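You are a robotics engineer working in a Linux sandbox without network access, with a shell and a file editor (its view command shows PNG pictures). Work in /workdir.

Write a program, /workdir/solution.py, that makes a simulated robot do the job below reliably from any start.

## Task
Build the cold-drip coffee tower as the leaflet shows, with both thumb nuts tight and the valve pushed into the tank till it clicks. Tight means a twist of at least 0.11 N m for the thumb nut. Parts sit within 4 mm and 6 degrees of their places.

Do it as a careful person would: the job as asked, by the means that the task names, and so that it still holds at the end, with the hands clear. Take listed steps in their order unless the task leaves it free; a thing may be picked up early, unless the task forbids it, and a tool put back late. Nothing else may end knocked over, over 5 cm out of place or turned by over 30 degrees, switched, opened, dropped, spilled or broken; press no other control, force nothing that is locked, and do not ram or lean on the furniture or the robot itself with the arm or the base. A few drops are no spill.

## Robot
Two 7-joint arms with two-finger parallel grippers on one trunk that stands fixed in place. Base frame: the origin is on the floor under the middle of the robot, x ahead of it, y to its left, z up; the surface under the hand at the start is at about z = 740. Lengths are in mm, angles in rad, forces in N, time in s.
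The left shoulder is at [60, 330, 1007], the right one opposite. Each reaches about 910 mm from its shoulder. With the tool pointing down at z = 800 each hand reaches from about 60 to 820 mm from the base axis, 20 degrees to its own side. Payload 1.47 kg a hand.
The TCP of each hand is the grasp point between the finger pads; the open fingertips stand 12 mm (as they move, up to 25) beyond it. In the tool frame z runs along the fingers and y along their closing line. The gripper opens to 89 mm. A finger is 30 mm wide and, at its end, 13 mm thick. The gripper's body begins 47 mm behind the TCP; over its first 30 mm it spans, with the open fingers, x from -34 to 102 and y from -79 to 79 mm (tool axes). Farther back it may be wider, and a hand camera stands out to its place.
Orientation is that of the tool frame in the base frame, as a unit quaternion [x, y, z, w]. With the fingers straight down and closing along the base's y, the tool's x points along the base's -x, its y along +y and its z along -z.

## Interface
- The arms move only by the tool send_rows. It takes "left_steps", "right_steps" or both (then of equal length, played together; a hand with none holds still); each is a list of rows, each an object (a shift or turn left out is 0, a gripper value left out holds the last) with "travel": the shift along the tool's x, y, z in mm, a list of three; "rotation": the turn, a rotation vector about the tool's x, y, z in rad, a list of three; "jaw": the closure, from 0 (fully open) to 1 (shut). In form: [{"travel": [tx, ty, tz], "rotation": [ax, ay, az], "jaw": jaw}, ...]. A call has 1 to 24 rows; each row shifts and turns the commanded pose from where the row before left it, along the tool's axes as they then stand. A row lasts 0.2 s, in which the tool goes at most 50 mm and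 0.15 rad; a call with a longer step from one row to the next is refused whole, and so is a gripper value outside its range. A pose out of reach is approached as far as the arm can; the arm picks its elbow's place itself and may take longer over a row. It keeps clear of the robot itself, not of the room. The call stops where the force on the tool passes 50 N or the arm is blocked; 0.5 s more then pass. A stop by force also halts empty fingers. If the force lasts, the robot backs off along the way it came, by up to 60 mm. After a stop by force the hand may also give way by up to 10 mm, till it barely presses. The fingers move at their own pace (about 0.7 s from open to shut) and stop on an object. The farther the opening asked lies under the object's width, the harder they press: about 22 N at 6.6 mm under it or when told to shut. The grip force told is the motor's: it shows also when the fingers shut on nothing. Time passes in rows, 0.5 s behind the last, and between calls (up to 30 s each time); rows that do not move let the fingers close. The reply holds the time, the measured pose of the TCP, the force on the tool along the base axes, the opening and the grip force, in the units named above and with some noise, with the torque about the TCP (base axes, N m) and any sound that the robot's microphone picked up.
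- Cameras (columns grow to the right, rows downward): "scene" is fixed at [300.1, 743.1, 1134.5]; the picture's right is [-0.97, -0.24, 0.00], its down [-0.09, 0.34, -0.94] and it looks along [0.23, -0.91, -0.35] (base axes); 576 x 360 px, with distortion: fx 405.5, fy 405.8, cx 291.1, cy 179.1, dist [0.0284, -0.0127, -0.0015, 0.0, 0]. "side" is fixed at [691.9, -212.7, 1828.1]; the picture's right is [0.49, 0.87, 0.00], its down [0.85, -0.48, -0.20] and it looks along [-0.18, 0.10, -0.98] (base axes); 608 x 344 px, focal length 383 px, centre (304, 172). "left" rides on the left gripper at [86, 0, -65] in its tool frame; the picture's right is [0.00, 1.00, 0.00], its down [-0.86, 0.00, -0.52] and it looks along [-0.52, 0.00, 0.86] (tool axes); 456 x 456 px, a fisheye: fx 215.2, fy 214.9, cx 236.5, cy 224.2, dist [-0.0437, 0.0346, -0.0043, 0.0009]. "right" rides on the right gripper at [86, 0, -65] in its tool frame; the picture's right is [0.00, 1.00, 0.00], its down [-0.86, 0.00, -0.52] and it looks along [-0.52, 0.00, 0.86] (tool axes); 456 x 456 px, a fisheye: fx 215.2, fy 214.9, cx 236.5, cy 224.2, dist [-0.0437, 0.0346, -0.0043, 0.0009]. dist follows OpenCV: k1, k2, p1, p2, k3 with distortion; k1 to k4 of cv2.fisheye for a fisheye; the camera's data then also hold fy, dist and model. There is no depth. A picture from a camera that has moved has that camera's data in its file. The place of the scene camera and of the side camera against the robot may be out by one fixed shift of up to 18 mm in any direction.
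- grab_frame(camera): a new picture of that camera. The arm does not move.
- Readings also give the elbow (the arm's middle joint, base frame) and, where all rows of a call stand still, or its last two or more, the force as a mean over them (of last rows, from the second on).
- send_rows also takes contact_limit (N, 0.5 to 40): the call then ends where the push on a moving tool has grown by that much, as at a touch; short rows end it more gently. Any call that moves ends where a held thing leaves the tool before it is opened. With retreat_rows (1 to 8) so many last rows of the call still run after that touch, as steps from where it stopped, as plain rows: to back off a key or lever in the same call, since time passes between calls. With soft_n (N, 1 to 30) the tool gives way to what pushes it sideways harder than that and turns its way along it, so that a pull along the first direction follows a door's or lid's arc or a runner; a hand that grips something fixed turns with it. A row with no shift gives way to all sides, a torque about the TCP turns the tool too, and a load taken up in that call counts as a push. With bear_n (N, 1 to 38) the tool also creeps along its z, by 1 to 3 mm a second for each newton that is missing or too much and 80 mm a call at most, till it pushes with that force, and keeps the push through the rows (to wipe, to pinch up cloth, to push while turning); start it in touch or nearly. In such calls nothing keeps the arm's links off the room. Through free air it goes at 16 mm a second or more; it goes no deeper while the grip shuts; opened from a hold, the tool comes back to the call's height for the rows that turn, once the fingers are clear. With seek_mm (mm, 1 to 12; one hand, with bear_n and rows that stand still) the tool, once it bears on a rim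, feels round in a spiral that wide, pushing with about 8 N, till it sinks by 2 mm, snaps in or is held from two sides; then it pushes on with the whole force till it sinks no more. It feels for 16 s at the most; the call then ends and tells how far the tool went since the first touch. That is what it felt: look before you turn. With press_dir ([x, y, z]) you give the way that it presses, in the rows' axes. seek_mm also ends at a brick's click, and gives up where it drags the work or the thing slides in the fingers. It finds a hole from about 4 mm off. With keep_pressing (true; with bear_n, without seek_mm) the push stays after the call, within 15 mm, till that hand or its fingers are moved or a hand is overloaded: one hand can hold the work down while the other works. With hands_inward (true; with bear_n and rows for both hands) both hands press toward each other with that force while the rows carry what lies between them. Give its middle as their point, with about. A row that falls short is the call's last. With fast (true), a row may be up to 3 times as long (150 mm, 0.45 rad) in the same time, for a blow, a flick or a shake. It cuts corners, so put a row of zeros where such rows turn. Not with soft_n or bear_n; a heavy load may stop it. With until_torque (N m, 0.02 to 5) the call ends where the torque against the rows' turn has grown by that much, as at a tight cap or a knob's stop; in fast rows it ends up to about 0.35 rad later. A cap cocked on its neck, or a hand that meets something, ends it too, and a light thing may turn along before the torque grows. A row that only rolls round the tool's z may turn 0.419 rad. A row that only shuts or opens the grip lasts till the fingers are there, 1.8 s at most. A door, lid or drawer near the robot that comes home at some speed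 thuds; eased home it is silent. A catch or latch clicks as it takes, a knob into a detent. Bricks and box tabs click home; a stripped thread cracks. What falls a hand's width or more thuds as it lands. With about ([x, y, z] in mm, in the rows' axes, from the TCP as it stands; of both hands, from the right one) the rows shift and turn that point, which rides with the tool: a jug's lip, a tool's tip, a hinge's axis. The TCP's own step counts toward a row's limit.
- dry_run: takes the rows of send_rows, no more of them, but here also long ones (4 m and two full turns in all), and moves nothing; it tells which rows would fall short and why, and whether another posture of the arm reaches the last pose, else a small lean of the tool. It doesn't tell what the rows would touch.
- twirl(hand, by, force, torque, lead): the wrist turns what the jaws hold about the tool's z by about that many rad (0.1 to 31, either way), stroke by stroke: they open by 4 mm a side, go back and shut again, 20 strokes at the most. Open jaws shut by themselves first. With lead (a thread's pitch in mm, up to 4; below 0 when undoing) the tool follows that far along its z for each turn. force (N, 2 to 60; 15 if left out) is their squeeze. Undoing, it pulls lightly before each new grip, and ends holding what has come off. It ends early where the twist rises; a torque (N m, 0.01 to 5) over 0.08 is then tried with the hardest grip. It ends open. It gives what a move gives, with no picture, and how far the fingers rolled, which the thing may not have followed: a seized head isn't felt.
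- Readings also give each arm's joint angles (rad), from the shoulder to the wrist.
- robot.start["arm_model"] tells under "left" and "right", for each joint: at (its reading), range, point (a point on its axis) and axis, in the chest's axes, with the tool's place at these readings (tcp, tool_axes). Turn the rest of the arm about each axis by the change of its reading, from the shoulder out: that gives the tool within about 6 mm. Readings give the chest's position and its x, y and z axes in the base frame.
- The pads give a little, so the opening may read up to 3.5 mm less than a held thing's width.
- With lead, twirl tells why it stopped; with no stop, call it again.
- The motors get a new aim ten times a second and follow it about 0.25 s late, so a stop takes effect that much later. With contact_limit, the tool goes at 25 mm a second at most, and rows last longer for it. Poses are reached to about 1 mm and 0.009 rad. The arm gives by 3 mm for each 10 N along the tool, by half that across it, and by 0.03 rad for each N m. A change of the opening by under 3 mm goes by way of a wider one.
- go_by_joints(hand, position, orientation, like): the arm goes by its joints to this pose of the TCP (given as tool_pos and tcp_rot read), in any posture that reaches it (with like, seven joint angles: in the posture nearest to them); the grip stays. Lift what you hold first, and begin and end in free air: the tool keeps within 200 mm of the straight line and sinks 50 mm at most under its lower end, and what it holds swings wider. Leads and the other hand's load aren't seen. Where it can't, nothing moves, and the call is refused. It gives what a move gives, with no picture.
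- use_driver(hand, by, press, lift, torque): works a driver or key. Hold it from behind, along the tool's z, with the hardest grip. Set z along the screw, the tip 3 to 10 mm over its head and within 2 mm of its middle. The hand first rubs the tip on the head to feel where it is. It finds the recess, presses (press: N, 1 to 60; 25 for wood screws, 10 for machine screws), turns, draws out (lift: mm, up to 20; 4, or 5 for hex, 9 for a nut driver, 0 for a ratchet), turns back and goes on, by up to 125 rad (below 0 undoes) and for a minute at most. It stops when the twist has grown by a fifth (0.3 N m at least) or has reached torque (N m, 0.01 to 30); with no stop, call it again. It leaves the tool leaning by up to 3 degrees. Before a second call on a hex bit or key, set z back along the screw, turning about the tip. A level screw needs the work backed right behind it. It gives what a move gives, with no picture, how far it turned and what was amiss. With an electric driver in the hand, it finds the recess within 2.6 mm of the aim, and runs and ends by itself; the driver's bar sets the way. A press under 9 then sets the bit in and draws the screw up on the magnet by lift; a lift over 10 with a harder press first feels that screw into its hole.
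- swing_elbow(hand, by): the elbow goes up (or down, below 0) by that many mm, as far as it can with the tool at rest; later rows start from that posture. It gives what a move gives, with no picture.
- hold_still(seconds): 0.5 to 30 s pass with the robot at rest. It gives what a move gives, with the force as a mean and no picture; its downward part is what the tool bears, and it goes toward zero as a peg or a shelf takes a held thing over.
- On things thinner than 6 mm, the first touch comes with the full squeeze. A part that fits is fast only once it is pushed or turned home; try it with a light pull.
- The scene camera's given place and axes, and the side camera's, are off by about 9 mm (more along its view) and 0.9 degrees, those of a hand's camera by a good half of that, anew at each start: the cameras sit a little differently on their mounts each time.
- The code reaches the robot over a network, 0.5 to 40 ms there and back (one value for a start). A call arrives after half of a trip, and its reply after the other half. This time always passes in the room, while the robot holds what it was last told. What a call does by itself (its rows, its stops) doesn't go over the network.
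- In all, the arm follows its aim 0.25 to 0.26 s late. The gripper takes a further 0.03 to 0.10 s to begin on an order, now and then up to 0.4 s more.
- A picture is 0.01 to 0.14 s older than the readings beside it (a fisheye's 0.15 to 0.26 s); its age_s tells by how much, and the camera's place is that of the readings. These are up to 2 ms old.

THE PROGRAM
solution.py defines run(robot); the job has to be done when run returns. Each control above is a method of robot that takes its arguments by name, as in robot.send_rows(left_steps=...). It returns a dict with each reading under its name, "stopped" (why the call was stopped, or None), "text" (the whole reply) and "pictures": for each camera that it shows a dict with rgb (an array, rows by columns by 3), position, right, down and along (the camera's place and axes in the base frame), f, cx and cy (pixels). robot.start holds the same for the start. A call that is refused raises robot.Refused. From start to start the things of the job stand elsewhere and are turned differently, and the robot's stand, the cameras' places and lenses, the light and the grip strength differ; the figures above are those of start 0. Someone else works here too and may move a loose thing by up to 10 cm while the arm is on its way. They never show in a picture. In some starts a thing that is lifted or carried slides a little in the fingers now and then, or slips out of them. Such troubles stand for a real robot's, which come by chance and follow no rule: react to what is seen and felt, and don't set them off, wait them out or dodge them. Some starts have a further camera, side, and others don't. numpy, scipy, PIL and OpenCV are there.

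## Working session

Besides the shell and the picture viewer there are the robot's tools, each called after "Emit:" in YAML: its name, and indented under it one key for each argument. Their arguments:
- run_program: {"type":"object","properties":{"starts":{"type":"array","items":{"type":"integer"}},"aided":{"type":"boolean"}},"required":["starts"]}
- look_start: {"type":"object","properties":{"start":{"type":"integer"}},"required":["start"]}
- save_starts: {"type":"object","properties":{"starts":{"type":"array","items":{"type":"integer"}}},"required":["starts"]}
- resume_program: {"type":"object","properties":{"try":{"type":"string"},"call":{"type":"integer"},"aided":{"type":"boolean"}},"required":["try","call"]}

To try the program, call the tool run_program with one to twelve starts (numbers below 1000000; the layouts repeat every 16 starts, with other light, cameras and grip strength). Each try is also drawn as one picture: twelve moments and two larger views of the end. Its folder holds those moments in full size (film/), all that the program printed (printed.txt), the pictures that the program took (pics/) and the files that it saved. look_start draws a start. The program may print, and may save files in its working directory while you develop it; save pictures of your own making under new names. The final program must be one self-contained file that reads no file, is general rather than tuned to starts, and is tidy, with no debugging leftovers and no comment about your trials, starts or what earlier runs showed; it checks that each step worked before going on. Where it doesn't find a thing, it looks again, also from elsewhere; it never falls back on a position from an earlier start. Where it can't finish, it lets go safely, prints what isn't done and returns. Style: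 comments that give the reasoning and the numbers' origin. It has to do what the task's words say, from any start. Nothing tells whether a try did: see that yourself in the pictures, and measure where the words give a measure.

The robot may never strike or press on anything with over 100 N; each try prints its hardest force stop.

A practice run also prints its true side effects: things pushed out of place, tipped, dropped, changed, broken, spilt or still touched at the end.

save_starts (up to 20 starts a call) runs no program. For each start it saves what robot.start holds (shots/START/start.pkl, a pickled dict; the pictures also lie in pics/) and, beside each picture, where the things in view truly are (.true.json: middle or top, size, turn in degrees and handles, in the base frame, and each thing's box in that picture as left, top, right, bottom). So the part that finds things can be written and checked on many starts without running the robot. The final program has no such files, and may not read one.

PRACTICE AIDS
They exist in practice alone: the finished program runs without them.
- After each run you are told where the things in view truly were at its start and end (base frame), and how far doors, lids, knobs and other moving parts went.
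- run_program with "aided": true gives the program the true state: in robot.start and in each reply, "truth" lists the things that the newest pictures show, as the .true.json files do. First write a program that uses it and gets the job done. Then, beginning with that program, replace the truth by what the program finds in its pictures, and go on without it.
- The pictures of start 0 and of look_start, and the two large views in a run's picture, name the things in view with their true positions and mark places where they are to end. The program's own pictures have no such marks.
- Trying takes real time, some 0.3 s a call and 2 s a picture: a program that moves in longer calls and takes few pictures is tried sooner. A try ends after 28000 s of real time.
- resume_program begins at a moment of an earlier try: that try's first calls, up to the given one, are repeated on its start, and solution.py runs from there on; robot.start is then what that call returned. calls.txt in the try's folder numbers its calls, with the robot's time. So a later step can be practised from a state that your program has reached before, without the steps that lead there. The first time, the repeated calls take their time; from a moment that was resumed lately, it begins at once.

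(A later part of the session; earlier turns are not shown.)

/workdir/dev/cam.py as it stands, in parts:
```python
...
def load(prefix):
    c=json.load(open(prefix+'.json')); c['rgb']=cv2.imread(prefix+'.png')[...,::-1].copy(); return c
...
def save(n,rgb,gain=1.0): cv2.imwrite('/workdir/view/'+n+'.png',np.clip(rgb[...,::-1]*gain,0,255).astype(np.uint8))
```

```bash
cd /workdir; ls; ls src dev runs; wc -l src/*.py dev/*.py; cat src/10_geometry.py src/20_parts.py
```

```text
dev
pics
runs
shots
solution.py
src
start0
view
dev:
__pycache__
ba.py
base.py
cam.py
kin.py
lab.py
t1.py
t2.py
t3.py
t4.py
t5.py
t6.py
truth.py

runs:
002_start0
003_start0
004_start0
005_start9
006_start9
007_start25
008_start25
009_start25
009_start41
010_start0
010_start3
010_start7
011_start16
011_start17
011_start18
011_start19
011_start20
011_start21
011_start22
011_start23
011_start24
011_start26
011_start27
011_start28
012_start29
012_start30
012_start31
012_start57

src:
10_geometry.py
20_parts.py
30_arm.py
40_world.py
  124 src/10_geometry.py
   21 src/20_parts.py
  181 src/30_arm.py
  112 src/40_world.py
   56 dev/ba.py
   41 dev/base.py
   30 dev/cam.py
   28 dev/kin.py
   32 dev/lab.py
    7 dev/t1.py
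   17 dev/t2.py
   11 dev/t3.py
   28 dev/t4.py
    9 dev/t5.py
    6 dev/t6.py
   12 dev/truth.py
  715 total
import math

import cv2
import numpy as np
from scipy.optimize import least_squares
from scipy.sparse.csgraph import dijkstra
from scipy.spatial.transform import Rotation

UP = np.array([0.0, 0.0, 1.0])
TABLE = 740.0       # the height of the table top, as the robot's description gives it


class Trouble(Exception):
    """A step did not work out; the text says what was seen or felt."""


# ------------------------------------------------------------------ geometry
# A pose is a 4 x 4 matrix in mm; most helpers also take stacks of them.

def unit(v):
    v = np.asarray(v, float)
    return v / (np.linalg.norm(v, axis=-1, keepdims=True) + 1e-12)


def pose(position=(0, 0, 0), turn=(0, 0, 0)):
    """The pose with this position and rotation vector."""
    position, turn = np.broadcast_arrays(np.asarray(position, float), np.asarray(turn, float))
    out = np.zeros(position.shape[:-1] + (4, 4))
    out[..., :3, :3] = Rotation.from_rotvec(turn.reshape(-1, 3).copy()).as_matrix().reshape(out[..., :3, :3].shape)
    out[..., :3, 3] = position
    out[..., 3, 3] = 1.0
    return out


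def spin(angle):
    """A turn about z."""
    return pose(turn=np.multiply.outer(angle, UP))


def pitch(angle):
    """A turn about y."""
    return pose(turn=np.multiply.outer(angle, [0.0, 1.0, 0.0]))


def inverse(frame):
    return np.linalg.inv(frame)


def shifted(frame, by):
    """The pose moved by a vector of the base frame."""
    out = np.array(frame)
    out[..., :3, 3] += by
    return out


def carry(frame, points):
    """Points (n x 3) given in a frame, in that frame's parent."""
    return points @ np.swapaxes(frame[..., :3, :3], -1, -2) + frame[..., None, :3, 3]


def turn_between(a, b):
    """The rotation vector, in base axes, that takes orientation a to b."""
    step = b[..., :3, :3] @ np.swapaxes(a[..., :3, :3], -1, -2)
    return Rotation.from_matrix(step.reshape(-1, 3, 3)).as_rotvec().reshape(step.shape[:-1])


def along_axis(position, axis):
    """The pose whose z is the axis, reached from upright by the shortest turn."""
    axis = unit(axis)
    about = np.cross(UP, axis) + [1e-9, 0, 0]
    return pose(position, unit(about) * np.arccos(np.clip(axis[..., 2:], -1, 1)))


def lean_of(frame):
    """The angle of a pose's z from the vertical, in degrees."""
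    return math.degrees(math.acos(np.clip(frame[2, 2], -1, 1)))


def heading_of(frame):
    return math.atan2(frame[1, 0], frame[0, 0])


def apart(a, b):
    return float(np.linalg.norm(a[:3, 3] - b[:3, 3]))


def sweep(a, b):
    """About how far the hand's outermost point, 110 mm from the TCP, goes between two poses."""
    cosine = (np.sum(a[..., :3, :3] * b[..., :3, :3], (-1, -2)) - 1) / 2
    return np.linalg.norm((a - b)[..., :3, 3], axis=-1) + 110 * np.arccos(np.clip(cosine, -1, 1))


def steps_between(a, b, step):
    """Poses on the straight way from a to b, at most step mm and 0.12 rad apart; a is left out."""
    shift, turn = (b - a)[:3, 3], a[:3, :3].T @ turn_between(a, b)
    count = max(1, math.ceil(np.linalg.norm(shift) / step), math.ceil(np.linalg.norm(turn) / 0.12))
    return [shifted(a @ pose(turn=turn * i / count), shift * i / count) for i in range(1, count + 1)]


def rod(radius, low, high, x=0.0, y=0.0):
    """An upright cylinder: (round, centre, half sizes)."""
    return True, np.array([x, y, (low + high) / 2]), np.array([radius, radius, (high - low) / 2])


def slab(length, width, low, high, x=0.0, y=0.0):
    """A box: (round, centre, half sizes)."""
    return False, np.array([x, y, (low + high) / 2]), np.array([length, width, high - low]) / 2


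def distance_to(solids, points):
    """Signed distance from points to the nearest of some solids, in the solids' frame."""
    best = np.full(points.shape[:-1], np.inf)
    for is_round, centre, half in solids:
        x, y, z = (np.abs(points[..., i] - centre[i]) for i in range(3))
        z = z - half[2]
        if is_round:
            side = np.hypot(x, y) - half[0]
        else:
            x, y = x - half[0], y - half[1]
            side = np.hypot(np.maximum(x, 0), np.maximum(y, 0)) + np.minimum(np.maximum(x, y), 0)
        outside = np.hypot(np.maximum(side, 0), np.maximum(z, 0))
        best = np.minimum(best, outside + np.minimum(np.maximum(side, z), 0))
    return best



# ------------------------------------------------------------------ the things
class Kind:
    def __init__(self, name, solids):
        self.name, self.solids = name, solids
        points = []
        for is_round, centre, half in solids:
            for z in np.linspace(-1, 1, 2 + int(half[2] / 12)):
                if is_round:
                    angles = np.arange(12) * math.pi / 6
                    ring = np.c_[np.cos(angles), np.sin(angles)]
                else:
                    ring = np.array([(x, y) for x in np.linspace(-1, 1, 9) for y in (-1, 0, 1)])
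                points.append(centre + half * np.c_[ring, np.full(len(ring), z)])
        self.skin = np.vstack(points)
    def balls(self, frame):
        return np.c_[carry(frame, self.skin), np.zeros(len(self.skin))]
class Thing:
    def __init__(self, kind, frame):
        self.kind, self.pose = kind, frame
```

```bash
cd /workdir; cat src/30_arm.py src/40_world.py
```

```text
# ------------------------------------------------------------------ the arms

JAW_OPEN = 88.9
TOOL_DOWN = pitch(math.pi)        # fingers down, camera on the robot's side


def finger_tip(gap):
    """How far the tips stand beyond the TCP: 12 mm when open, and they swing on links of 55 mm."""
    return math.sqrt(55.0 ** 2 - (35.5 - (JAW_OPEN - gap) / 2) ** 2) - 30.0


def hand_balls(gap):
    """The gripper as balls (x, y, z, radius) in the tool frame: (fingers, body)."""
    tip, fingers, body = finger_tip(gap), [], []
    for side in (-1, 1):
        fingers += [(x, side * (gap / 2 + 3.2), tip - 3 - back, 3.2)
                    for x in (-12, -4, 4, 12) for back in (0, 8, 16, 24, 32)]
        fingers += [(x, side * (gap / 2 + 7), tip - back, 6.5) for x in (-4, 4) for back in (10, 20, 30)]
        body += [(x, side * (gap / 2 + 12), tip - 46, 11) for x in (-5, 5)]
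        body += [(0, side * (gap / 2 + 21), tip - 58, 11), (0, side * 70, -56, 13), (0, side * 68, -74, 15)]
        body += [(x, side * y, -63, 16) for x in (-15, 0, 15) for y in (11, 34)]
        body += [(0, side * 12, -92, 35)]
    body += [(0, 0, -125, 39), (0, 0, -160, 42), (0, 0, -200, 46), (0, 0, -250, 52)]
    body += [(-46, 0, -95, 18), (-46, 0, -110, 18)]                                     # plug box
    body += [(93, 0, -81, 21), (45, 0, -116, 7), (57, 0, -108, 7), (69, 0, -101, 7)]    # camera, bracket
    return np.array(fingers, float), np.array(body, float)


class Arm:
    """One arm: its kinematics, its last readings and its plain moves."""

    def __init__(self, robot, side, readings):
        self.robot, self.side, self.readings = robot, side, readings
        model = robot.start["arm_model"][side]
        chest = np.eye(4)
        chest[:3, :3] = np.array(robot.start["chest axes"]).T
        chest[:3, 3] = robot.start["chest position"]
        self.at = np.array(model["at"])
        self.low, self.high = np.array(model["range"]).T
        self.points = carry(chest, np.array(model["point"]))
        self.axes = unit(np.array(model["axis"]) @ chest[:3, :3].T)
        tool = np.eye(4)
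        tool[:3, :3] = Rotation.from_matrix(np.array(model["tool_axes"]).T).as_matrix()
        tool[:3, 3] = model["tcp"]
        self.tool_at = chest @ tool
        self.shoulder = self.points[0]
        self.aim = self.tool        # the commanded pose, which rows add to
        self.load = self.grip = None        # the thing held, and its pose in the tool frame

    def read(self, name):
        return self.readings[f"{self.side}_{name}"]

    @property
    def tool(self):
        return pose(self.read("tool_pos"), Rotation.from_quat(self.read("tcp_rot")).as_rotvec())

    @property
    def joints(self):
        return np.array(self.read("joint angles"))

    @property
    def gap(self):
        return self.read("finger_gap")

    def forward(self, joints):
        """Tool poses, and each joint's point and axis, for a stack of postures."""
        count = len(joints)
        turn, shift = np.tile(np.eye(3), (count, 1, 1)), np.zeros((count, 3))
        points, axes = np.empty((count, 7, 3)), np.empty((count, 7, 3))
        for i in range(7):
            points[:, i], axes[:, i] = turn @ self.points[i] + shift, turn @ self.axes[i]
            cross = np.cross(np.eye(3), self.axes[i])
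            angle = (joints[:, i] - self.at[i])[:, None, None]
            turn = turn @ (np.eye(3) + np.sin(angle) * cross + (1 - np.cos(angle)) * (cross @ cross))
            shift = points[:, i] - turn @ self.points[i]
        moved = np.tile(np.eye(4), (count, 1, 1))
        moved[:, :3, :3], moved[:, :3, 3] = turn, shift
        return moved @ self.tool_at, points, axes

    def solve(self, tools, seeds=None):
        """Postures for a stack of tool poses, and which of them are sound.

        Without seeds the elbow is drawn upward, away from the things on the table.
        Sound means: reached, off the joint limits and short of full stretch.
        """
        if seeds is None:
            away = tools[:, :3, 3] - 150 * tools[:, :3, 2] - self.shoulder
            joints = np.tile([0.0, 0.2, 0.0, 1.8, 0.0, 1.2, 0.0], (len(tools), 1))
            joints[:, 0] = np.arctan2(away[:, 1], away[:, 0]) * np.sign(self.axes[0, 2])
            reached, _, axes = self.forward(joints)
            twist = np.swapaxes(reached[:, :3, :3], 1, 2) @ tools[:, :3, :3]
            joints[:, 6] = (np.arctan2(twist[:, 1, 0] - twist[:, 0, 1], twist[:, 0, 0] + twist[:, 1, 1])
                            * np.sum(axes[:, 6] * reached[:, :3, 2], 1))
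            pulls = [0.02] * 12 + [0.002] * 6 + [0.0] * 12
        else:
            joints, pulls = np.array(np.broadcast_to(seeds, (len(tools), 7))), [0.0] * 14
        liking = np.array([0.0, 0.0, 1.0, 0.0, 0.15, 0.0, 0.1])
        for pull in pulls:
            reached, points, axes = self.forward(joints)
            miss = np.hstack([(tools - reached)[:, :3, 3] / 300, turn_between(reached, tools)])
            rates = np.concatenate([np.cross(axes, reached[:, None, :3, 3] - points) / 300, axes], 2)
            normal = rates @ np.swapaxes(rates, 1, 2) + np.diag(pull * liking + 1e-3)
            step = np.linalg.solve(normal, rates @ miss[..., None] - (pull * liking * joints)[..., None])[..., 0]
            step *= np.minimum(1, 0.4 / (np.abs(step).max(1, keepdims=True) + 1e-9))
            joints = np.clip(joints + step, self.low + 0.12, self.high - 0.12)
        # Upper arm and forearm add up to 648 mm; the rest is kept for small corrections.
        stretch = np.linalg.norm(points[:, 4] - self.shoulder, axis=1)
        return joints, (np.abs(miss).max(1) < 2e-3) & (stretch < 641) & (np.abs(joints[:, 2]) < 1.5)

    def link_balls(self, points):
        """Upper arm, forearm and wrist as balls, from the joints' points."""
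        elbow, wrist = points[:, 3], points[:, 4]
        centres = [(self.shoulder + elbow) / 2] + [elbow + f * (wrist - elbow) for f in (0, 0.2, 0.4, 0.6, 0.8, 1)]
        return np.stack(centres, 1), np.array([70.0, 80, 70, 60, 55, 60, 68])

    def call(self, name, **arguments):
        reply = getattr(self.robot, name)(**arguments)
        self.readings.update(reply)
        return reply

    def play(self, poses, **options):
        """Plays one row to each of some poses."""
        rows, before = [], self.aim
        for after in poses:
            step = inverse(before) @ after
            rows.append({"travel": step[:3, 3].tolist(),
                         "rotation": Rotation.from_matrix(step[:3, :3]).as_rotvec().tolist()})
            before = after
        calls = math.ceil(len(rows) / 24)
        for i in range(calls):
            some = rows[i * len(rows) // calls:(i + 1) * len(rows) // calls]
            reply = self.call("send_rows", **{f"{self.side}_steps": some}, **options)
            if reply["stopped"]:
                break
        # After a stop, or short of the target, the robot goes on from where the tool stands.
        self.aim = self.tool if reply["stopped"] or apart(self.tool, before) > 6 else before
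        return reply

    def line(self, target, step=30.0, **options):
        """Moves the tool straight to a pose, in rows of at most step mm."""
        return self.play(steps_between(self.aim, target, step), **options)

    def follow(self, postures, target, step):
        """Leads the tool along straight lines of the joints, and at last exactly to the target."""
        poses = []
        for first, last in zip(postures, postures[1:]):
            tools = self.forward(np.linspace(first, last, 101))[0]
            # A row may turn 0.15 rad; the last two rows of a line are half as long, for the corner.
            rows = np.maximum(np.linalg.norm(np.diff(tools[:, :3, 3], axis=0), axis=1) / step,
                              np.linalg.norm(turn_between(tools[:-1], tools[1:]), axis=1) / 0.13)
            rows = np.append(0, np.cumsum(rows + 1e-6))
            count = math.ceil(rows[-1])
            shares = np.interp(np.r_[0.5, 1:count, count - 0.5, count] / count, rows / rows[-1], np.linspace(0, 1, 101))
            poses += list(self.forward(first + shares[:, None] * (last - first))[0])
        poses = steps_between(self.aim, poses[0], step) + poses[1:-1]
        return self.play(poses + steps_between(poses[-1], target, step))

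    def settle_on(self, target, within=0.4):
        """Takes out what the tool is left off a pose by friction and sag, about 1 mm and 0.009 rad."""
        for _ in range(3):
            shift, turn = (target - self.tool)[:3, 3], turn_between(self.tool, target)
            if np.linalg.norm(shift) + 60 * np.linalg.norm(turn) < within + 0.15:
                break
            aim = shifted(self.aim, shift)
            aim[:3, :3] = pose(turn=turn)[:3, :3] @ aim[:3, :3]
            self.line(aim)

    def adopt(self, joints):
        """Swings the elbow to the planned posture, if the arm has drifted off it by itself."""
        if np.abs(self.joints - joints).max() > 0.6:
            target = self.aim
            try:
                self.call("go_by_joints", hand=self.side, position=target[:3, 3].tolist(), like=joints.tolist(),
                          orientation=Rotation.from_matrix(target[:3, :3]).as_quat().tolist())
            except self.robot.Refused:
                pass        # the posture that it has serves as long as the moves don't fall short

    def open_to(self, gap):
        closure = float(np.clip(1 - gap / JAW_OPEN, 0, 1))
        return self.call("send_rows", **{f"{self.side}_steps": [{"jaw": closure}]})


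# ------------------------------------------------------------------ the world and ways through it

TRAVEL_ROOM = 16.0      # mm kept free on fast ways: the arm cuts corners, and far things are known to 3 mm


class World:
    """The things that have been seen, as obstacles over the table."""

    def __init__(self):
        self.things = []
        self.front = 0.0        # x of the boards' near edges; the table ends just before them

    def of_kind(self, *kinds):
        return [thing for thing in self.things if thing.kind in kinds]

    def clearance(self, centres, radii, skip=(), most=60.0):
        """The least distance of each set of balls (n x k x 3) from the table and the things."""
        radii = np.broadcast_to(radii, centres.shape[:2])
        best = np.minimum(centres[..., 2] - radii - TABLE, most)
        low, high = centres - radii[..., None] - most, centres + radii[..., None] + most
        for thing in self.things:
            corners = carry(thing.pose, thing.kind.skin)
            least, greatest = corners.min(0), corners.max(0)
            near = np.ones(best.shape, bool)
            for axis in (2, 1, 0):
                near &= (low[..., axis] < greatest[axis]) & (high[..., axis] > least[axis])
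            if thing not in skip and near.any():
                local = carry(inverse(thing.pose), centres[near])
                best[near] = np.minimum(best[near], distance_to(thing.kind.solids, local) - radii[near])
        return best.min(1)

    def room_for(self, tools, balls, skip=()):
        """Clearance of balls (x, y, z, radius) that ride on each of some poses."""
        return self.clearance(carry(tools, balls[:, :3]), balls[:, 3], skip, most=30.0)

    def room_for_arm(self, arm, joints):
        """Clearance of the whole arm with its load, in each of some postures."""
        tools, points, _ = arm.forward(joints)
        balls, skip = np.vstack(hand_balls(arm.gap)), ()
        if arm.load:
            balls, skip = np.vstack([balls, arm.load.kind.balls(arm.grip)]), (arm.load,)
        links = self.clearance(*arm.link_balls(points), skip, most=30.0)
        # The trunk and the arms' own feet end at x = 150.
        trunk = (carry(tools, balls[:, :3])[..., 0] - balls[:, 3]).min(1) - 150
        return np.minimum(np.minimum(self.room_for(tools, balls, skip), links), trunk)

    def route(self, arm, goal):
        """Postures, joined by straight lines of the joints, that take the arm to a posture unharmed."""
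        ends = np.array([arm.joints, goal])
        room = min(TRAVEL_ROOM, self.room_for_arm(arm, ends).min() - 2)
        if room < 2:
            raise Trouble("there is no free way for the arm")
        if not arm.load and self.cheapest_way(arm, ends, np.array([[0, 1]]), room):
            return ends
        for count in (200, 700):
            nodes = self.waypoints(arm, ends, count, room)
            tools = arm.forward(nodes)[0]
            spans = sweep(tools[:, None], tools[None]) + 40 * np.abs(nodes[:, None] - nodes[None]).max(-1)
            pairs = {(min(i, j), max(i, j)) for i, row in enumerate(spans) for j in np.argsort(row)[1:10]}
            way = self.cheapest_way(arm, nodes, np.array(sorted(pairs | {(0, 1)})), room)
            if way:
                # A second search among the way's own nodes cuts its needless corners.
                nodes = nodes[[0, 1] + way[1:-1]]
                return nodes[self.cheapest_way(arm, nodes, np.transpose(np.triu_indices(len(nodes), 1)), room)]
        raise Trouble("there is no free way for the arm")

    def waypoints(self, arm, ends, count, room):
        """The two end postures and free ones near the line between them, some straight above the ends."""
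        random = np.random.default_rng(count)
        places = arm.forward(ends)[0][:, :3, 3]
        along, turned = np.clip(random.uniform(-0.15, 1.15, (2, count, 1)), 0, 1)
        turned = (along + turned * 0.6 - 0.3).clip(0, 1)
        spots = places[0] + along * (places[1] - places[0]) + random.normal(0, 45 + count / 10, (count, 3))
        spots[:, 2] = places[:, 2].min() + random.uniform(0, 1, count) ** 1.7 * (1230 - places[:, 2].min())
        heights = np.multiply.outer(np.arange(25, 330, 25), UP)
        spots = np.vstack([spots, places[0] + heights, places[1] + heights])
        turned = np.vstack([turned, np.repeat([[0.0], [1.0]], len(heights), 0)])
        seeds = ends[0] + turned * (ends[1] - ends[0])
        tools = arm.forward(seeds)[0]
        tools[:, :3, 3] = spots
        joints, sound = arm.solve(tools, seeds)
        return np.vstack([ends, joints[sound][self.room_for_arm(arm, joints[sound]) > room]])

    def cheapest_way(self, arm, nodes, pairs, room):
        """The best chain of free edges from node 0 to node 1, as node numbers; empty if there is none.

        A load is best carried low and well over the table, where a fall does the least harm.
        """
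        first, last = nodes[pairs[:, 0]], nodes[pairs[:, 1]]
        ends = [arm.forward(joints)[0] for joints in (first, (first + last) / 2, last)]
        lengths = sweep(ends[0], ends[1]) + sweep(ends[1], ends[2])
        counts = np.ceil(lengths / 18).astype(int) + 1
        edge = np.repeat(np.arange(len(pairs)), counts)
        share = np.concatenate([(np.arange(n) + 0.5) / n for n in counts])[:, None]
        joints = first[edge] + share * (last - first)[edge]
        blocked = np.concatenate([self.room_for_arm(arm, joints[i:i + 1500]) < room
                                  for i in range(0, len(joints), 1500)])
        risk = np.ones(len(joints))
        if arm.load:
            load = (arm.forward(joints)[0] @ arm.grip)[:, :3, 3]
            risk += (load[:, 2] - TABLE) / 30 + np.clip(self.front + 70 - load[:, 0], 0, 120) / 10
        costs = np.bincount(edge, risk) / counts * lengths + 40
        free = np.bincount(edge, blocked) == 0
        graph = np.zeros((len(nodes), len(nodes)))
        graph[pairs[free, 0], pairs[free, 1]] = costs[free]
        before = dijkstra(graph, directed=False, indices=1, return_predecessors=True)[1]
        way = [0]
        while way[-1] != 1 and before[0] >= 0:
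            way.append(int(before[way[-1]]))
        return way if before[0] >= 0 else []
```

```bash
cd /workdir; cat solution.py; cat dev/cam.py dev/ba.py dev/truth.py dev/lab.py
```

```text
import pickle,time,glob
for f in sorted(glob.glob('/workdir/src/[1-4]*.py')): exec(open(f).read())
np.set_printoptions(precision=2,suppress=True,linewidth=150)
def tool(p,yaw=0,tilt=0): return pose(p)@spin(math.radians(yaw))@pitch(-math.radians(tilt))@TOOL_DOWN
def run(robot):
    rd=dict(robot.start); L,R=Arm(robot,'left',rd),Arm(robot,'right',rd); w=World(); log=[]; seen={}; t0=time.time()
    def go(a,T):
        q,ok=a.solve(T[None])
        if not ok[0] or w.room_for_arm(a,q)[0]<12: print('skip',a.side,T[:3,3],ok,q[0]); return False
        t=time.process_time(); way=w.route(a,q[0]); t=time.process_time()-t
        r=a.follow(way,T,45); d=np.abs(a.joints-q[0]).max()
        if r['stopped'] or apart(a.tool,T)>4: print(a.side,len(way),'cpu %.1f'%t,'t',rd['time_s'],'dq %.2f'%d,a.tool[:3,3]-T[:3,3],r['stopped'],a.joints if d>.3 else '',q[0] if d>.3 else '')
        a.adopt(q[0]); return True
    def snap(a,tag):
        r=robot.grab_frame(camera=a.side); r['readings']={k:v for k,v in rd.items() if k.startswith(('left_','right_'))}; r['tag']=tag; r['side']=a.side; log.append(r)
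        for t in r['truth']: seen[t['name']]=t
    def park(a):
        s=1 if a is L else -1; go(a,tool([270,s*470,1130],s*120))
    for a in (L,R):
        if a.tool[2,3]<1075: a.line(shifted(a.aim,[0,0,1075-a.tool[2,3]]))
    blind=Thing(Kind('blind',[slab(900,1800,0,255,750,0),slab(600,1800,0,275,1050,0)]),pose([0,0,TABLE])); w.things=[blind]
    park(R)
    def cam_pose(c,heading,back,z,tilt=0):
        T=pose()@spin(heading)@pitch(-math.radians(tilt))@TOOL_DOWN
        return shifted(T,np.array([c[0]-back*math.cos(heading),c[1]-back*math.sin(heading),z])-T[:3,:3]@[86,0,-65])
    for a,c in ((L,(530,150)),(R,(530,-300))):
        az=math.atan2(c[1]-a.shoulder[1],c[0]-a.shoulder[0])
        for h,tilt,back in ((30,15,200),(90,-15,110),(150,0,140),(210,-15,100),(270,15,190),(330,0,170)):
            T=cam_pose(c,az+math.radians(h),back,1125,tilt); T[2,3]=1060
            if go(a,T): snap(a,'high')
        if a is L: park(a)
    st=seen['drip stand']; bs=[seen[n] for n in ('shelf board','glassware board') if n in seen]; bx=seen['oak shelf']['centre'][0]-15
    w.things=[Thing(Kind('low',[slab(900,1800,0,132,700,0)]),pose([0,0,TABLE])),
      Thing(Kind('stand',[rod(8,0,250,66),rod(8,0,250,-66)]),pose([*st['centre'][:2],TABLE],[0,0,math.radians(st['yaw'])])),
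      Thing(Kind('leaf',[slab(10,900,0,310)]),pose([bx+185,-100,TABLE],[0,math.radians(30),0]))]
    cy=seen['oak shelf']['centre'][1]; gy=seen['drip valve']['centre'][1]+60
    for a,c,hs in ((R,(bx,gy-20),(325,255,180,105,35)),(R,(bx+20,(gy+cy)/2),(40,140,220,320)),(L,(bx,cy+20),(325,255,180,105,35))):
        if a is L: park(R)
        az=math.atan2(c[1]-a.shoulder[1],c[0]-a.shoulder[0])
        for h in hs:
            cs=[(dz+abs(dh)*1.5+abs(db),cam_pose(c,az+math.radians(h+dh),130+db,975+dz)) for dh in (0,-15,15,-30,30) for dz in (0,40,80,130) for db in (0,-50,40,-100)]
            Ts=np.array([T for _,T in cs]); q,ok=a.solve(Ts); ok&=(w.room_for_arm(a,q)>18)&(abs(q[:,6])<2.8)
            if not ok.any(): print('no view',c,h); continue
            if go(a,Ts[(np.array([d for d,_ in cs])+1e4*~ok).argmin()]): snap(a,'low')
    pickle.dump(dict(start=dict(robot.start),log=log),open('survey.pkl','wb')); print('real',time.time()-t0)
import numpy as np, cv2, json, pickle
def project(c,P):
    P=np.asarray(P,float); d=P-np.asarray(c['position'],float)
    x=d@np.asarray(c['right']); y=d@np.asarray(c['down']); z=d@np.asarray(c['along'])
    k=c.get('dist'); fy=c.get('fy',c['f'])
    if c.get('model')=='fisheye':
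        r=np.hypot(x,y)+1e-9; th=np.arctan2(r,z); t2=th*th
        s=th*(1+t2*(k[0]+t2*(k[1]+t2*(k[2]+t2*k[3]))))/r
        u,v=x*s,y*s
    else:
        u,v=x/z,y/z
        if k is not None:
            r2=u*u+v*v; g=1+r2*(k[0]+r2*(k[1]+r2*k[4]))
            u,v=u*g+2*k[2]*u*v+k[3]*(r2+2*u*u), v*g+k[2]*(r2+2*v*v)+2*k[3]*u*v
    return np.stack([c['cx']+c['f']*u,c['cy']+fy*v],-1)
def load(prefix):
    c=json.load(open(prefix+'.json')); c['rgb']=cv2.imread(prefix+'.png')[...,::-1].copy(); return c
def plane_view(c,origin,ex,ey,w,h,s):
    X,Y=np.meshgrid(np.arange(w)/s,np.arange(h)/s)
    P=np.asarray(origin,float)+X[...,None]*np.asarray(ex,float)+Y[...,None]*np.asarray(ey,float)
    uv=project(c,P).astype(np.float32)
    return cv2.remap(c['rgb'],uv[...,0],uv[...,1],cv2.INTER_CUBIC)
def look_view(c,target,half,size=400,up=(0,0,1)):
    "a pinhole view from the camera's place, centred at target, half = half width in mm at the target"
    a=np.asarray(target,float)-np.asarray(c['position']); a/=np.linalg.norm(a)
    r=np.cross(a,up); 
    if np.linalg.norm(r)<1e-2: r=np.array([0,-1.,0])
    r/=np.linalg.norm(r); d=np.cross(a,r)
    return plane_view(c,np.asarray(target)-half*r-half*d,r,d,size,size,size/2/half)
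def save(n,rgb,gain=1.0): cv2.imwrite('/workdir/view/'+n+'.png',np.clip(rgb[...,::-1]*gain,0,255).astype(np.uint8))
import sys,glob; sys.path.insert(0,'/workdir/dev')
from cam import *
from scipy.spatial.transform import Rotation as Rot
from scipy.optimize import least_squares
np.set_printoptions(precision=3,suppress=True,linewidth=150)
def rays(c,uv):
    k=c['dist']; x=(uv[:,0]-c['cx'])/c['f']; y=(uv[:,1]-c['cy'])/c['fy']; rd=np.hypot(x,y)+1e-9; th=rd.copy()
    for _ in range(8):
        t2=th*th; th=rd/(1+t2*(k[0]+t2*(k[1]+t2*(k[2]+t2*k[3]))))
    return np.c_[x/rd*np.sin(th),y/rd*np.sin(th),np.cos(th)]
def axes(c):
    A=np.array([c['right'],c['down'],c['along']],float).T
    return Rot.from_matrix(A).as_matrix()
def calib(cs,extra=False):
    sift=cv2.SIFT_create(contrastThreshold=0.015)
    mask=np.zeros((456,456),np.uint8); cv2.circle(mask,(236,224),225,255,-1)
    med=np.median([cv2.cvtColor(c['rgb'],cv2.COLOR_RGB2GRAY) for c in cs],0)
    mask[380:]=0; mask[cv2.dilate((med<40).astype(np.uint8),np.ones((13,13)))>0]=0
    F=[]
    for c in cs:
        g=cv2.resize(cv2.cvtColor(c['rgb'],cv2.COLOR_RGB2GRAY),None,fx=2,fy=2,interpolation=cv2.INTER_CUBIC)
        k,d=sift.detectAndCompute(g,cv2.resize(mask,None,fx=2,fy=2))
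        uv=(np.array([p.pt for p in k])-.25+.5)/2-.5
        F.append((uv,d))
    M=[]
    for i in range(len(cs)):
        for j in range(i):
            b=np.array(cs[i]['position'])-cs[j]['position']
            if np.linalg.norm(b)<30: continue
            for m,n in cv2.BFMatcher().knnMatch(F[i][1],F[j][1],k=2):
                if m.distance<.7*n.distance: M.append((i,j,*F[i][0][m.queryIdx],*F[j][0][m.trainIdx]))
    M=np.array(M); I=M[:,0].astype(int);J=M[:,1].astype(int)
    A=np.array([axes(c) for c in cs]);P=np.array([c['position'] for c in cs])
    def res(x):
        c=dict(cs[0])
        if len(x)>6: c['f']*=1+x[6]; c['fy']*=1+x[6]; c['cx']+=x[7]; c['cy']+=x[8]
        R=A@Rot.from_rotvec(x[3:6]/200).as_matrix(); C=P+A@x[:3]
        a=np.einsum('nij,nj->ni',R[I],rays(c,M[:,2:4])); b=np.einsum('nij,nj->ni',R[J],rays(c,M[:,4:6])); t=C[I]-C[J]
        return 215*np.sum(np.cross(a,b)*t,1)/np.sqrt(np.sum(np.cross(a,t)**2,1)+np.sum(np.cross(b,t)**2,1))
    x=np.zeros(9 if extra else 6)
    for fs in (3,1,.3):
        r=least_squares(res,x,loss='cauchy',f_scale=fs); x=r.x
    e=res(x); ok=abs(e)<1
    print(len(M),ok.sum(),'rms',e[ok].std().round(3),x,'sd',np.sqrt(np.diag(np.linalg.inv(r.jac.T@r.jac)))*.3)
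    return x
def fixed(c,x):
    c=dict(c); A=axes(c); R=A@Rot.from_rotvec(x[3:6]/200).as_matrix()
    c['position']=np.array(c['position'])+A@x[:3]; c['right'],c['down'],c['along']=R.T; return c
if __name__=='__main__':
    out={}
    for h in ('right','left'):
        cs={f.split('snap_')[1][:-4]:r['pictures'][h] for f in sorted(glob.glob(sys.argv[1]+'/snap_*.pkl')) for r in [pickle.load(open(f,'rb'))] if h in r['pictures']}
        if not cs: continue
        x=calib(list(cs.values())); calib(list(cs.values()),True)
        out.update({k:fixed(c,x) for k,c in cs.items()})
    pickle.dump(out,open(sys.argv[1]+'/cal.pkl','wb'))
import json,glob,pickle
def truth(s):
    out={}
    for f in sorted(glob.glob(f'/workdir/shots/{s}/pics/*.true.json')):
        for t in json.load(open(f))['things']:
            out[(t['name'],tuple(t['centre']))]=t
    return sorted(out.values(),key=lambda t:t['name'])
if __name__=='__main__':
  for s in range(16):
    d=pickle.load(open(f'/workdir/shots/{s}/start.pkl','rb'))
    print('== start',s,list(d['pictures']),d['left_tool_pos'],d['right_tool_pos'],d['chest position'], d['pictures']['scene']['position'])
    for t in truth(s): print('  ',t['name'],t['centre'],t['size'],t['yaw'],t['tilt'],t['foot_top_z'],{k:v for k,v in t.items() if k not in('name','centre','size','yaw','tilt','foot_top_z','box')})
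"dev helpers for aided experiments"
import pickle,time
exec(open('/workdir/src/10_geometry.py').read()); exec(open('/workdir/src/30_arm.py').read())
np.set_printoptions(precision=2,suppress=True,linewidth=150)
class Lab:
    def __init__(s,robot):
        s.r=robot; s.rd=dict(robot.start); s.n=0; s.t0=time.time()
        s.L=Arm(robot,'left',s.rd) if 'arm_model' in robot.start else None; s.R=Arm(robot,'right',s.rd)
    def truth(s,name,i=0):
        return [t for t in s.rd['truth'] if t['name']==name][i]
    def go(s,a,T,show=False):
        q,ok=a.solve(T[None])
        if not ok[0]: print('NO IK',T[:3,3]); return False
        q0=a.joints; n=max(1,int(np.ceil(np.abs(q[0]-q0)[:6].max()/0.9)))
        for i in range(1,n+1):
            r=a.go(q0+(q[0]-q0)*i/n)
        if show or r['stopped'] or np.abs(a.joints-q[0]).max()>.1: print('go',r['stopped'],q[0],a.joints,a.tool[:3,3]-T[:3,3])
        return True
    def say(s,a,tag,r=None):
        extra=[l for l in (r or {}).get('text','').split('\n') if not l.startswith(('left','right','chest','time_s'))]
        print(tag,'t',s.rd['time_s'],'p',a.tool[:3,3],'e',a.tool[:3,3]-a.aim[:3,3],'F',a.read('force'),'T',a.read('torque'),'gap',a.gap,a.read('grasp_force'),extra)
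    def snap(s,a,name):
        r=s.r.grab_frame(camera=a.side); s.rd['truth']=r.get('truth')
        r['readings']={k:v for k,v in s.rd.items() if k.startswith(('left_','right_'))}
        pickle.dump(r,open(f'snap_{s.n:03d}_{name}.pkl','wb')); s.n+=1
def tool(p,yaw=0,tilt=0):
    "tilt>0: points away from the camera side (camera underneath)"
    return pose(p)@spin(math.radians(yaw))@pitch(-math.radians(tilt))@TOOL_DOWN
def look(target,az,tilt,d,top=False):
    T=tool((0,0,0),az,tilt-31.16) if not top else tool((0,0,0),az+180,-tilt-31.16)
    c=np.array(target,float)-d*(T[:3,:3]@[-.5174,0,.8557])
    return shifted(T,c-T[:3,:3]@[86,0,-65])
```

View /workdir/start0/pics/000_scene.png

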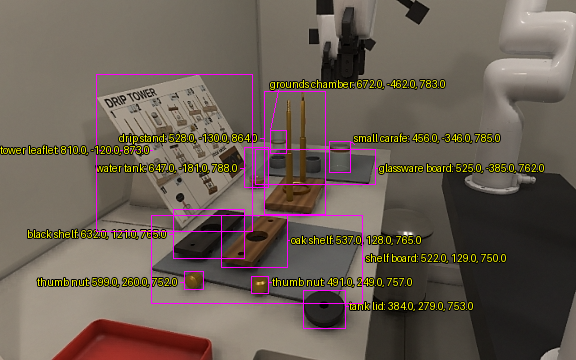

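```bash
cd /workdir; ls runs/011_start20 runs/011_start20/film; cat runs/011_start20/printed.txt; sed -n 1,200p runs/011_start20/calls.txt | cut -c1-220 | sed -n 38,70p
```

```text
runs/011_start20:
calls.txt
film
film.png
pics
printed.txt
solution.py
survey.pkl

runs/011_start20/film:
00_0s.png
01_12s.png
02_18s.png
03_31s.png
04_42s.png
05_53s.png
06_59s.png
07_73s.png
08_85s.png
09_99s.png
10_106s.png
11_118s.png
real 137.00842261314392
38 66.2 s send_rows
39 66.3 s grab_frame
40 69.7 s send_rows
41 69.7 s grab_frame
42 72.8 s send_rows
43 74.3 s go_by_joints
44 74.4 s grab_frame
45 76.7 s send_rows
46 76.8 s grab_frame
47 80.2 s send_rows
48 80.3 s grab_frame
49 85.4 s send_rows
50 86.9 s go_by_joints
51 86.9 s grab_frame
52 91.3 s send_rows
53 91.4 s grab_frame
54 95.5 s send_rows
55 99.1 s send_rows
56 102.4 s send_rows
57 102.5 s grab_frame
58 105.6 s send_rows
59 107.1 s go_by_joints
60 107.2 s grab_frame
61 110.5 s send_rows
62 110.6 s grab_frame
63 113.9 s send_rows
64 114.0 s grab_frame
65 117.0 s send_rows
66 118.4 s go_by_joints
67 118.5 s grab_frame
```

```bash
cd /workdir; cat > dev/t7.py <<'E'
import sys,pickle; sys.path.insert(0,'/workdir/dev')
from cam import *
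for run in ('011_start20','011_start28'):
    d=pickle.load(open(f'/workdir/runs/{run}/survey.pkl','rb'))
    for i,r in enumerate(d['log']):
        s=r['side']; t=[x for x in r['truth'] if x['name']=='water tank']
        if 14<=i<=20: print(run,i,s,r['readings'][s+'_tool_pos'],np.round(r['readings'][s+'_tcp_rot'],2),r['readings'][s+'_joint angles'],r['readings'][s+'_elbow'],[(x['centre'],x['tilt']) for x in t])
    save('t7_'+run,np.vstack([np.hstack([d['log'][i]['pictures'][d['log'][i]['side']]['rgb'] for i in (16,17,18)])]))
E
python dev/t7.py; grep -n "" runs/011_start20/calls.txt | sed -n 36,50p
```

```text
011_start20 14 right [679.7, -374.8, 910.1] [ 1.   -0.03  0.   -0.  ] [0.115, 0.576, -0.253, 1.429, 0.155, 1.152, -0.094] [261.3, -320.4, 1226.4] [([731.0, -186.0, 788.0], 0)]
011_start20 15 right [644.2, -413.8, 909.5] [ 0.77 -0.64  0.    0.  ] [0.255, 0.496, -0.492, 1.606, 0.251, 1.1, 1.079] [242.2, -310.6, 1242.6] [([731.0, -186.0, 788.0], 0)]
011_start20 16 right [597.7, -393.3, 909.9] [-0.27  0.96 -0.    0.  ] [-0.056, 0.29, -0.068, 1.841, 0.019, 1.011, 2.473] [193.0, -336.5, 1272.0] [([731.0, -186.0, 788.0], 0)]
011_start20 17 right [635.7, -147.8, 911.5] [-0.5   0.86 -0.    0.  ] [0.23, 0.499, 0.098, 1.531, -0.056, 1.114, 2.426] [241.8, -280.1, 1236.8] [([731.0, -186.0, 788.0], 0)]
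011_start20 18 right [725.5, -155.1, 909.7] [ 0.96 -0.3  -0.    0.  ] [0.106, 0.918, 0.326, 0.867, -0.262, 1.393, 0.96] [320.1, -283.1, 1145.9] [([769.0, -145.0, 776.0], 51)]
011_start20 19 right [654.2, -112.8, 950.3] [0.79 0.61 0.   0.  ] [0.302, 0.588, 0.072, 1.278, -0.042, 1.276, -0.939] [259.0, -263.7, 1222.1] [([769.0, -145.0, 776.0], 51)]
011_start20 20 right [615.6, -92.1, 950.5] [ 0.17  0.99 -0.    0.  ] [0.188, 0.49, 0.286, 1.447, -0.145, 1.227, -2.309] [237.8, -280.1, 1240.6] [([769.0, -145.0, 776.0], 51)]
011_start28 14 right [578.1, -357.7, 909.2] [ 1.   -0.03  0.    0.  ] [-0.016, 0.218, -0.04, 1.941, 0.01, 0.981, -0.007] [174.7, -334.0, 1281.4] [([623.0, -53.0, 788.0], 0)]
011_start28 15 right [542.3, -397.9, 910.2] [ 0.78 -0.63  0.    0.  ] [0.031, 0.122, -0.175, 2.066, 0.024, 0.955, 1.208] [148.1, -335.4, 1292.9] [([623.0, -53.0, 788.0], 0)]
011_start28 16 right [497.1, -377.9, 909.9] [-0.28  0.96  0.    0.  ] [0.073, -0.031, -0.183, 2.25, -0.005, 0.922, 2.477] [106.4, -338.9, 1302.5] [([623.0, -53.0, 788.0], 0)]
011_start28 17 right [521.8, -156.8, 910.4] [-0.55  0.84  0.    0.  ] [0.302, 0.136, 0.058, 2.047, -0.005, 0.956, 2.34] [147.3, -298.4, 1288.0] [([623.0, -53.0, 788.0], 0)]
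011_start28 18 right [636.6, -98.9, 909.7] [ 0.99 -0.12 -0.    0.  ] [0.166, 0.586, 0.291, 1.421, -0.173, 1.164, 0.71] [259.8, -283.0, 1221.6] [([623.0, -106.0, 776.0], 60)]
011_start28 19 right [606.5, -13.1, 909.6] [ 0.9   0.44 -0.    0.  ] [0.185, 0.661, 0.49, 1.349, -0.318, 1.211, -0.208] [267.1, -267.0, 1209.9] [([623.0, -112.0, 776.0], 51)]
011_start28 20 right [471.7, -60.8, 950.3] [ 0.11  0.99 -0.   -0.  ] [0.548, 0.093, 0.033, 1.979, -0.003, 1.073, -2.332] [126.3, -288.8, 1293.8] [([623.0, -112.0, 776.0], 51)]
36:36 62.9 s send_rows
37:37 63.0 s grab_frame
38:38 66.2 s send_rows
39:39 66.3 s grab_frame
40:40 69.7 s send_rows
41:41 69.7 s grab_frame
42:42 72.8 s send_rows
43:43 74.3 s go_by_joints
44:44 74.4 s grab_frame
45:45 76.7 s send_rows
46:46 76.8 s grab_frame
47:47 80.2 s send_rows
48:48 80.3 s grab_frame
49:49 85.4 s send_rows
50:50 86.9 s go_by_joints
```

View /workdir/view/t7_011_start20.png

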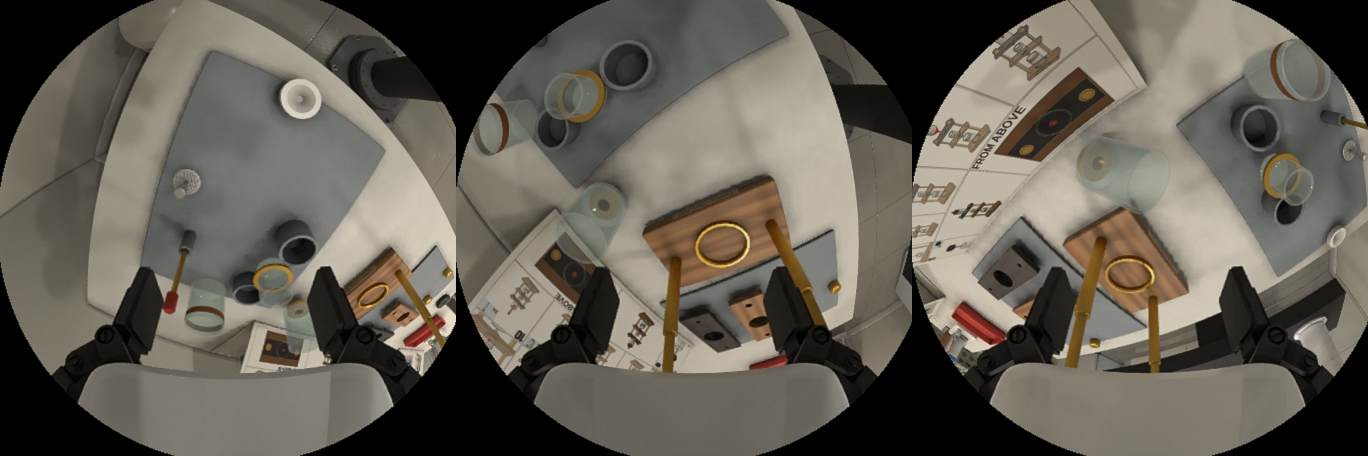

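```bash
cd /workdir; for r in 011_start20 011_start28; do awk 'BEGIN{n=0}{ if($4=="grab_frame"){printf "%s [view %d]\n",$0,n; n++} else print $0}' runs/$r/calls.txt | grep -B3 -A1 "view 18"; done; grep -c go_by runs/01[12]*/calls.txt
```

```text
45 76.7 s send_rows
46 76.8 s grab_frame [view 17]
47 80.2 s send_rows
48 80.3 s grab_frame [view 18]
49 85.4 s send_rows
44 72.1 s send_rows
45 72.1 s grab_frame [view 17]
46 75.9 s send_rows
47 75.9 s grab_frame [view 18]
48 78.8 s send_rows
runs/011_start16/calls.txt:5
runs/011_start17/calls.txt:6
runs/011_start18/calls.txt:4
runs/011_start19/calls.txt:6
runs/011_start20/calls.txt:7
runs/011_start21/calls.txt:3
runs/011_start22/calls.txt:4
runs/011_start23/calls.txt:4
runs/011_start24/calls.txt:5
runs/011_start26/calls.txt:7
runs/011_start27/calls.txt:5
runs/011_start28/calls.txt:6
runs/012_start29/calls.txt:7
runs/012_start30/calls.txt:7
runs/012_start31/calls.txt:5
runs/012_start57/calls.txt:5
```

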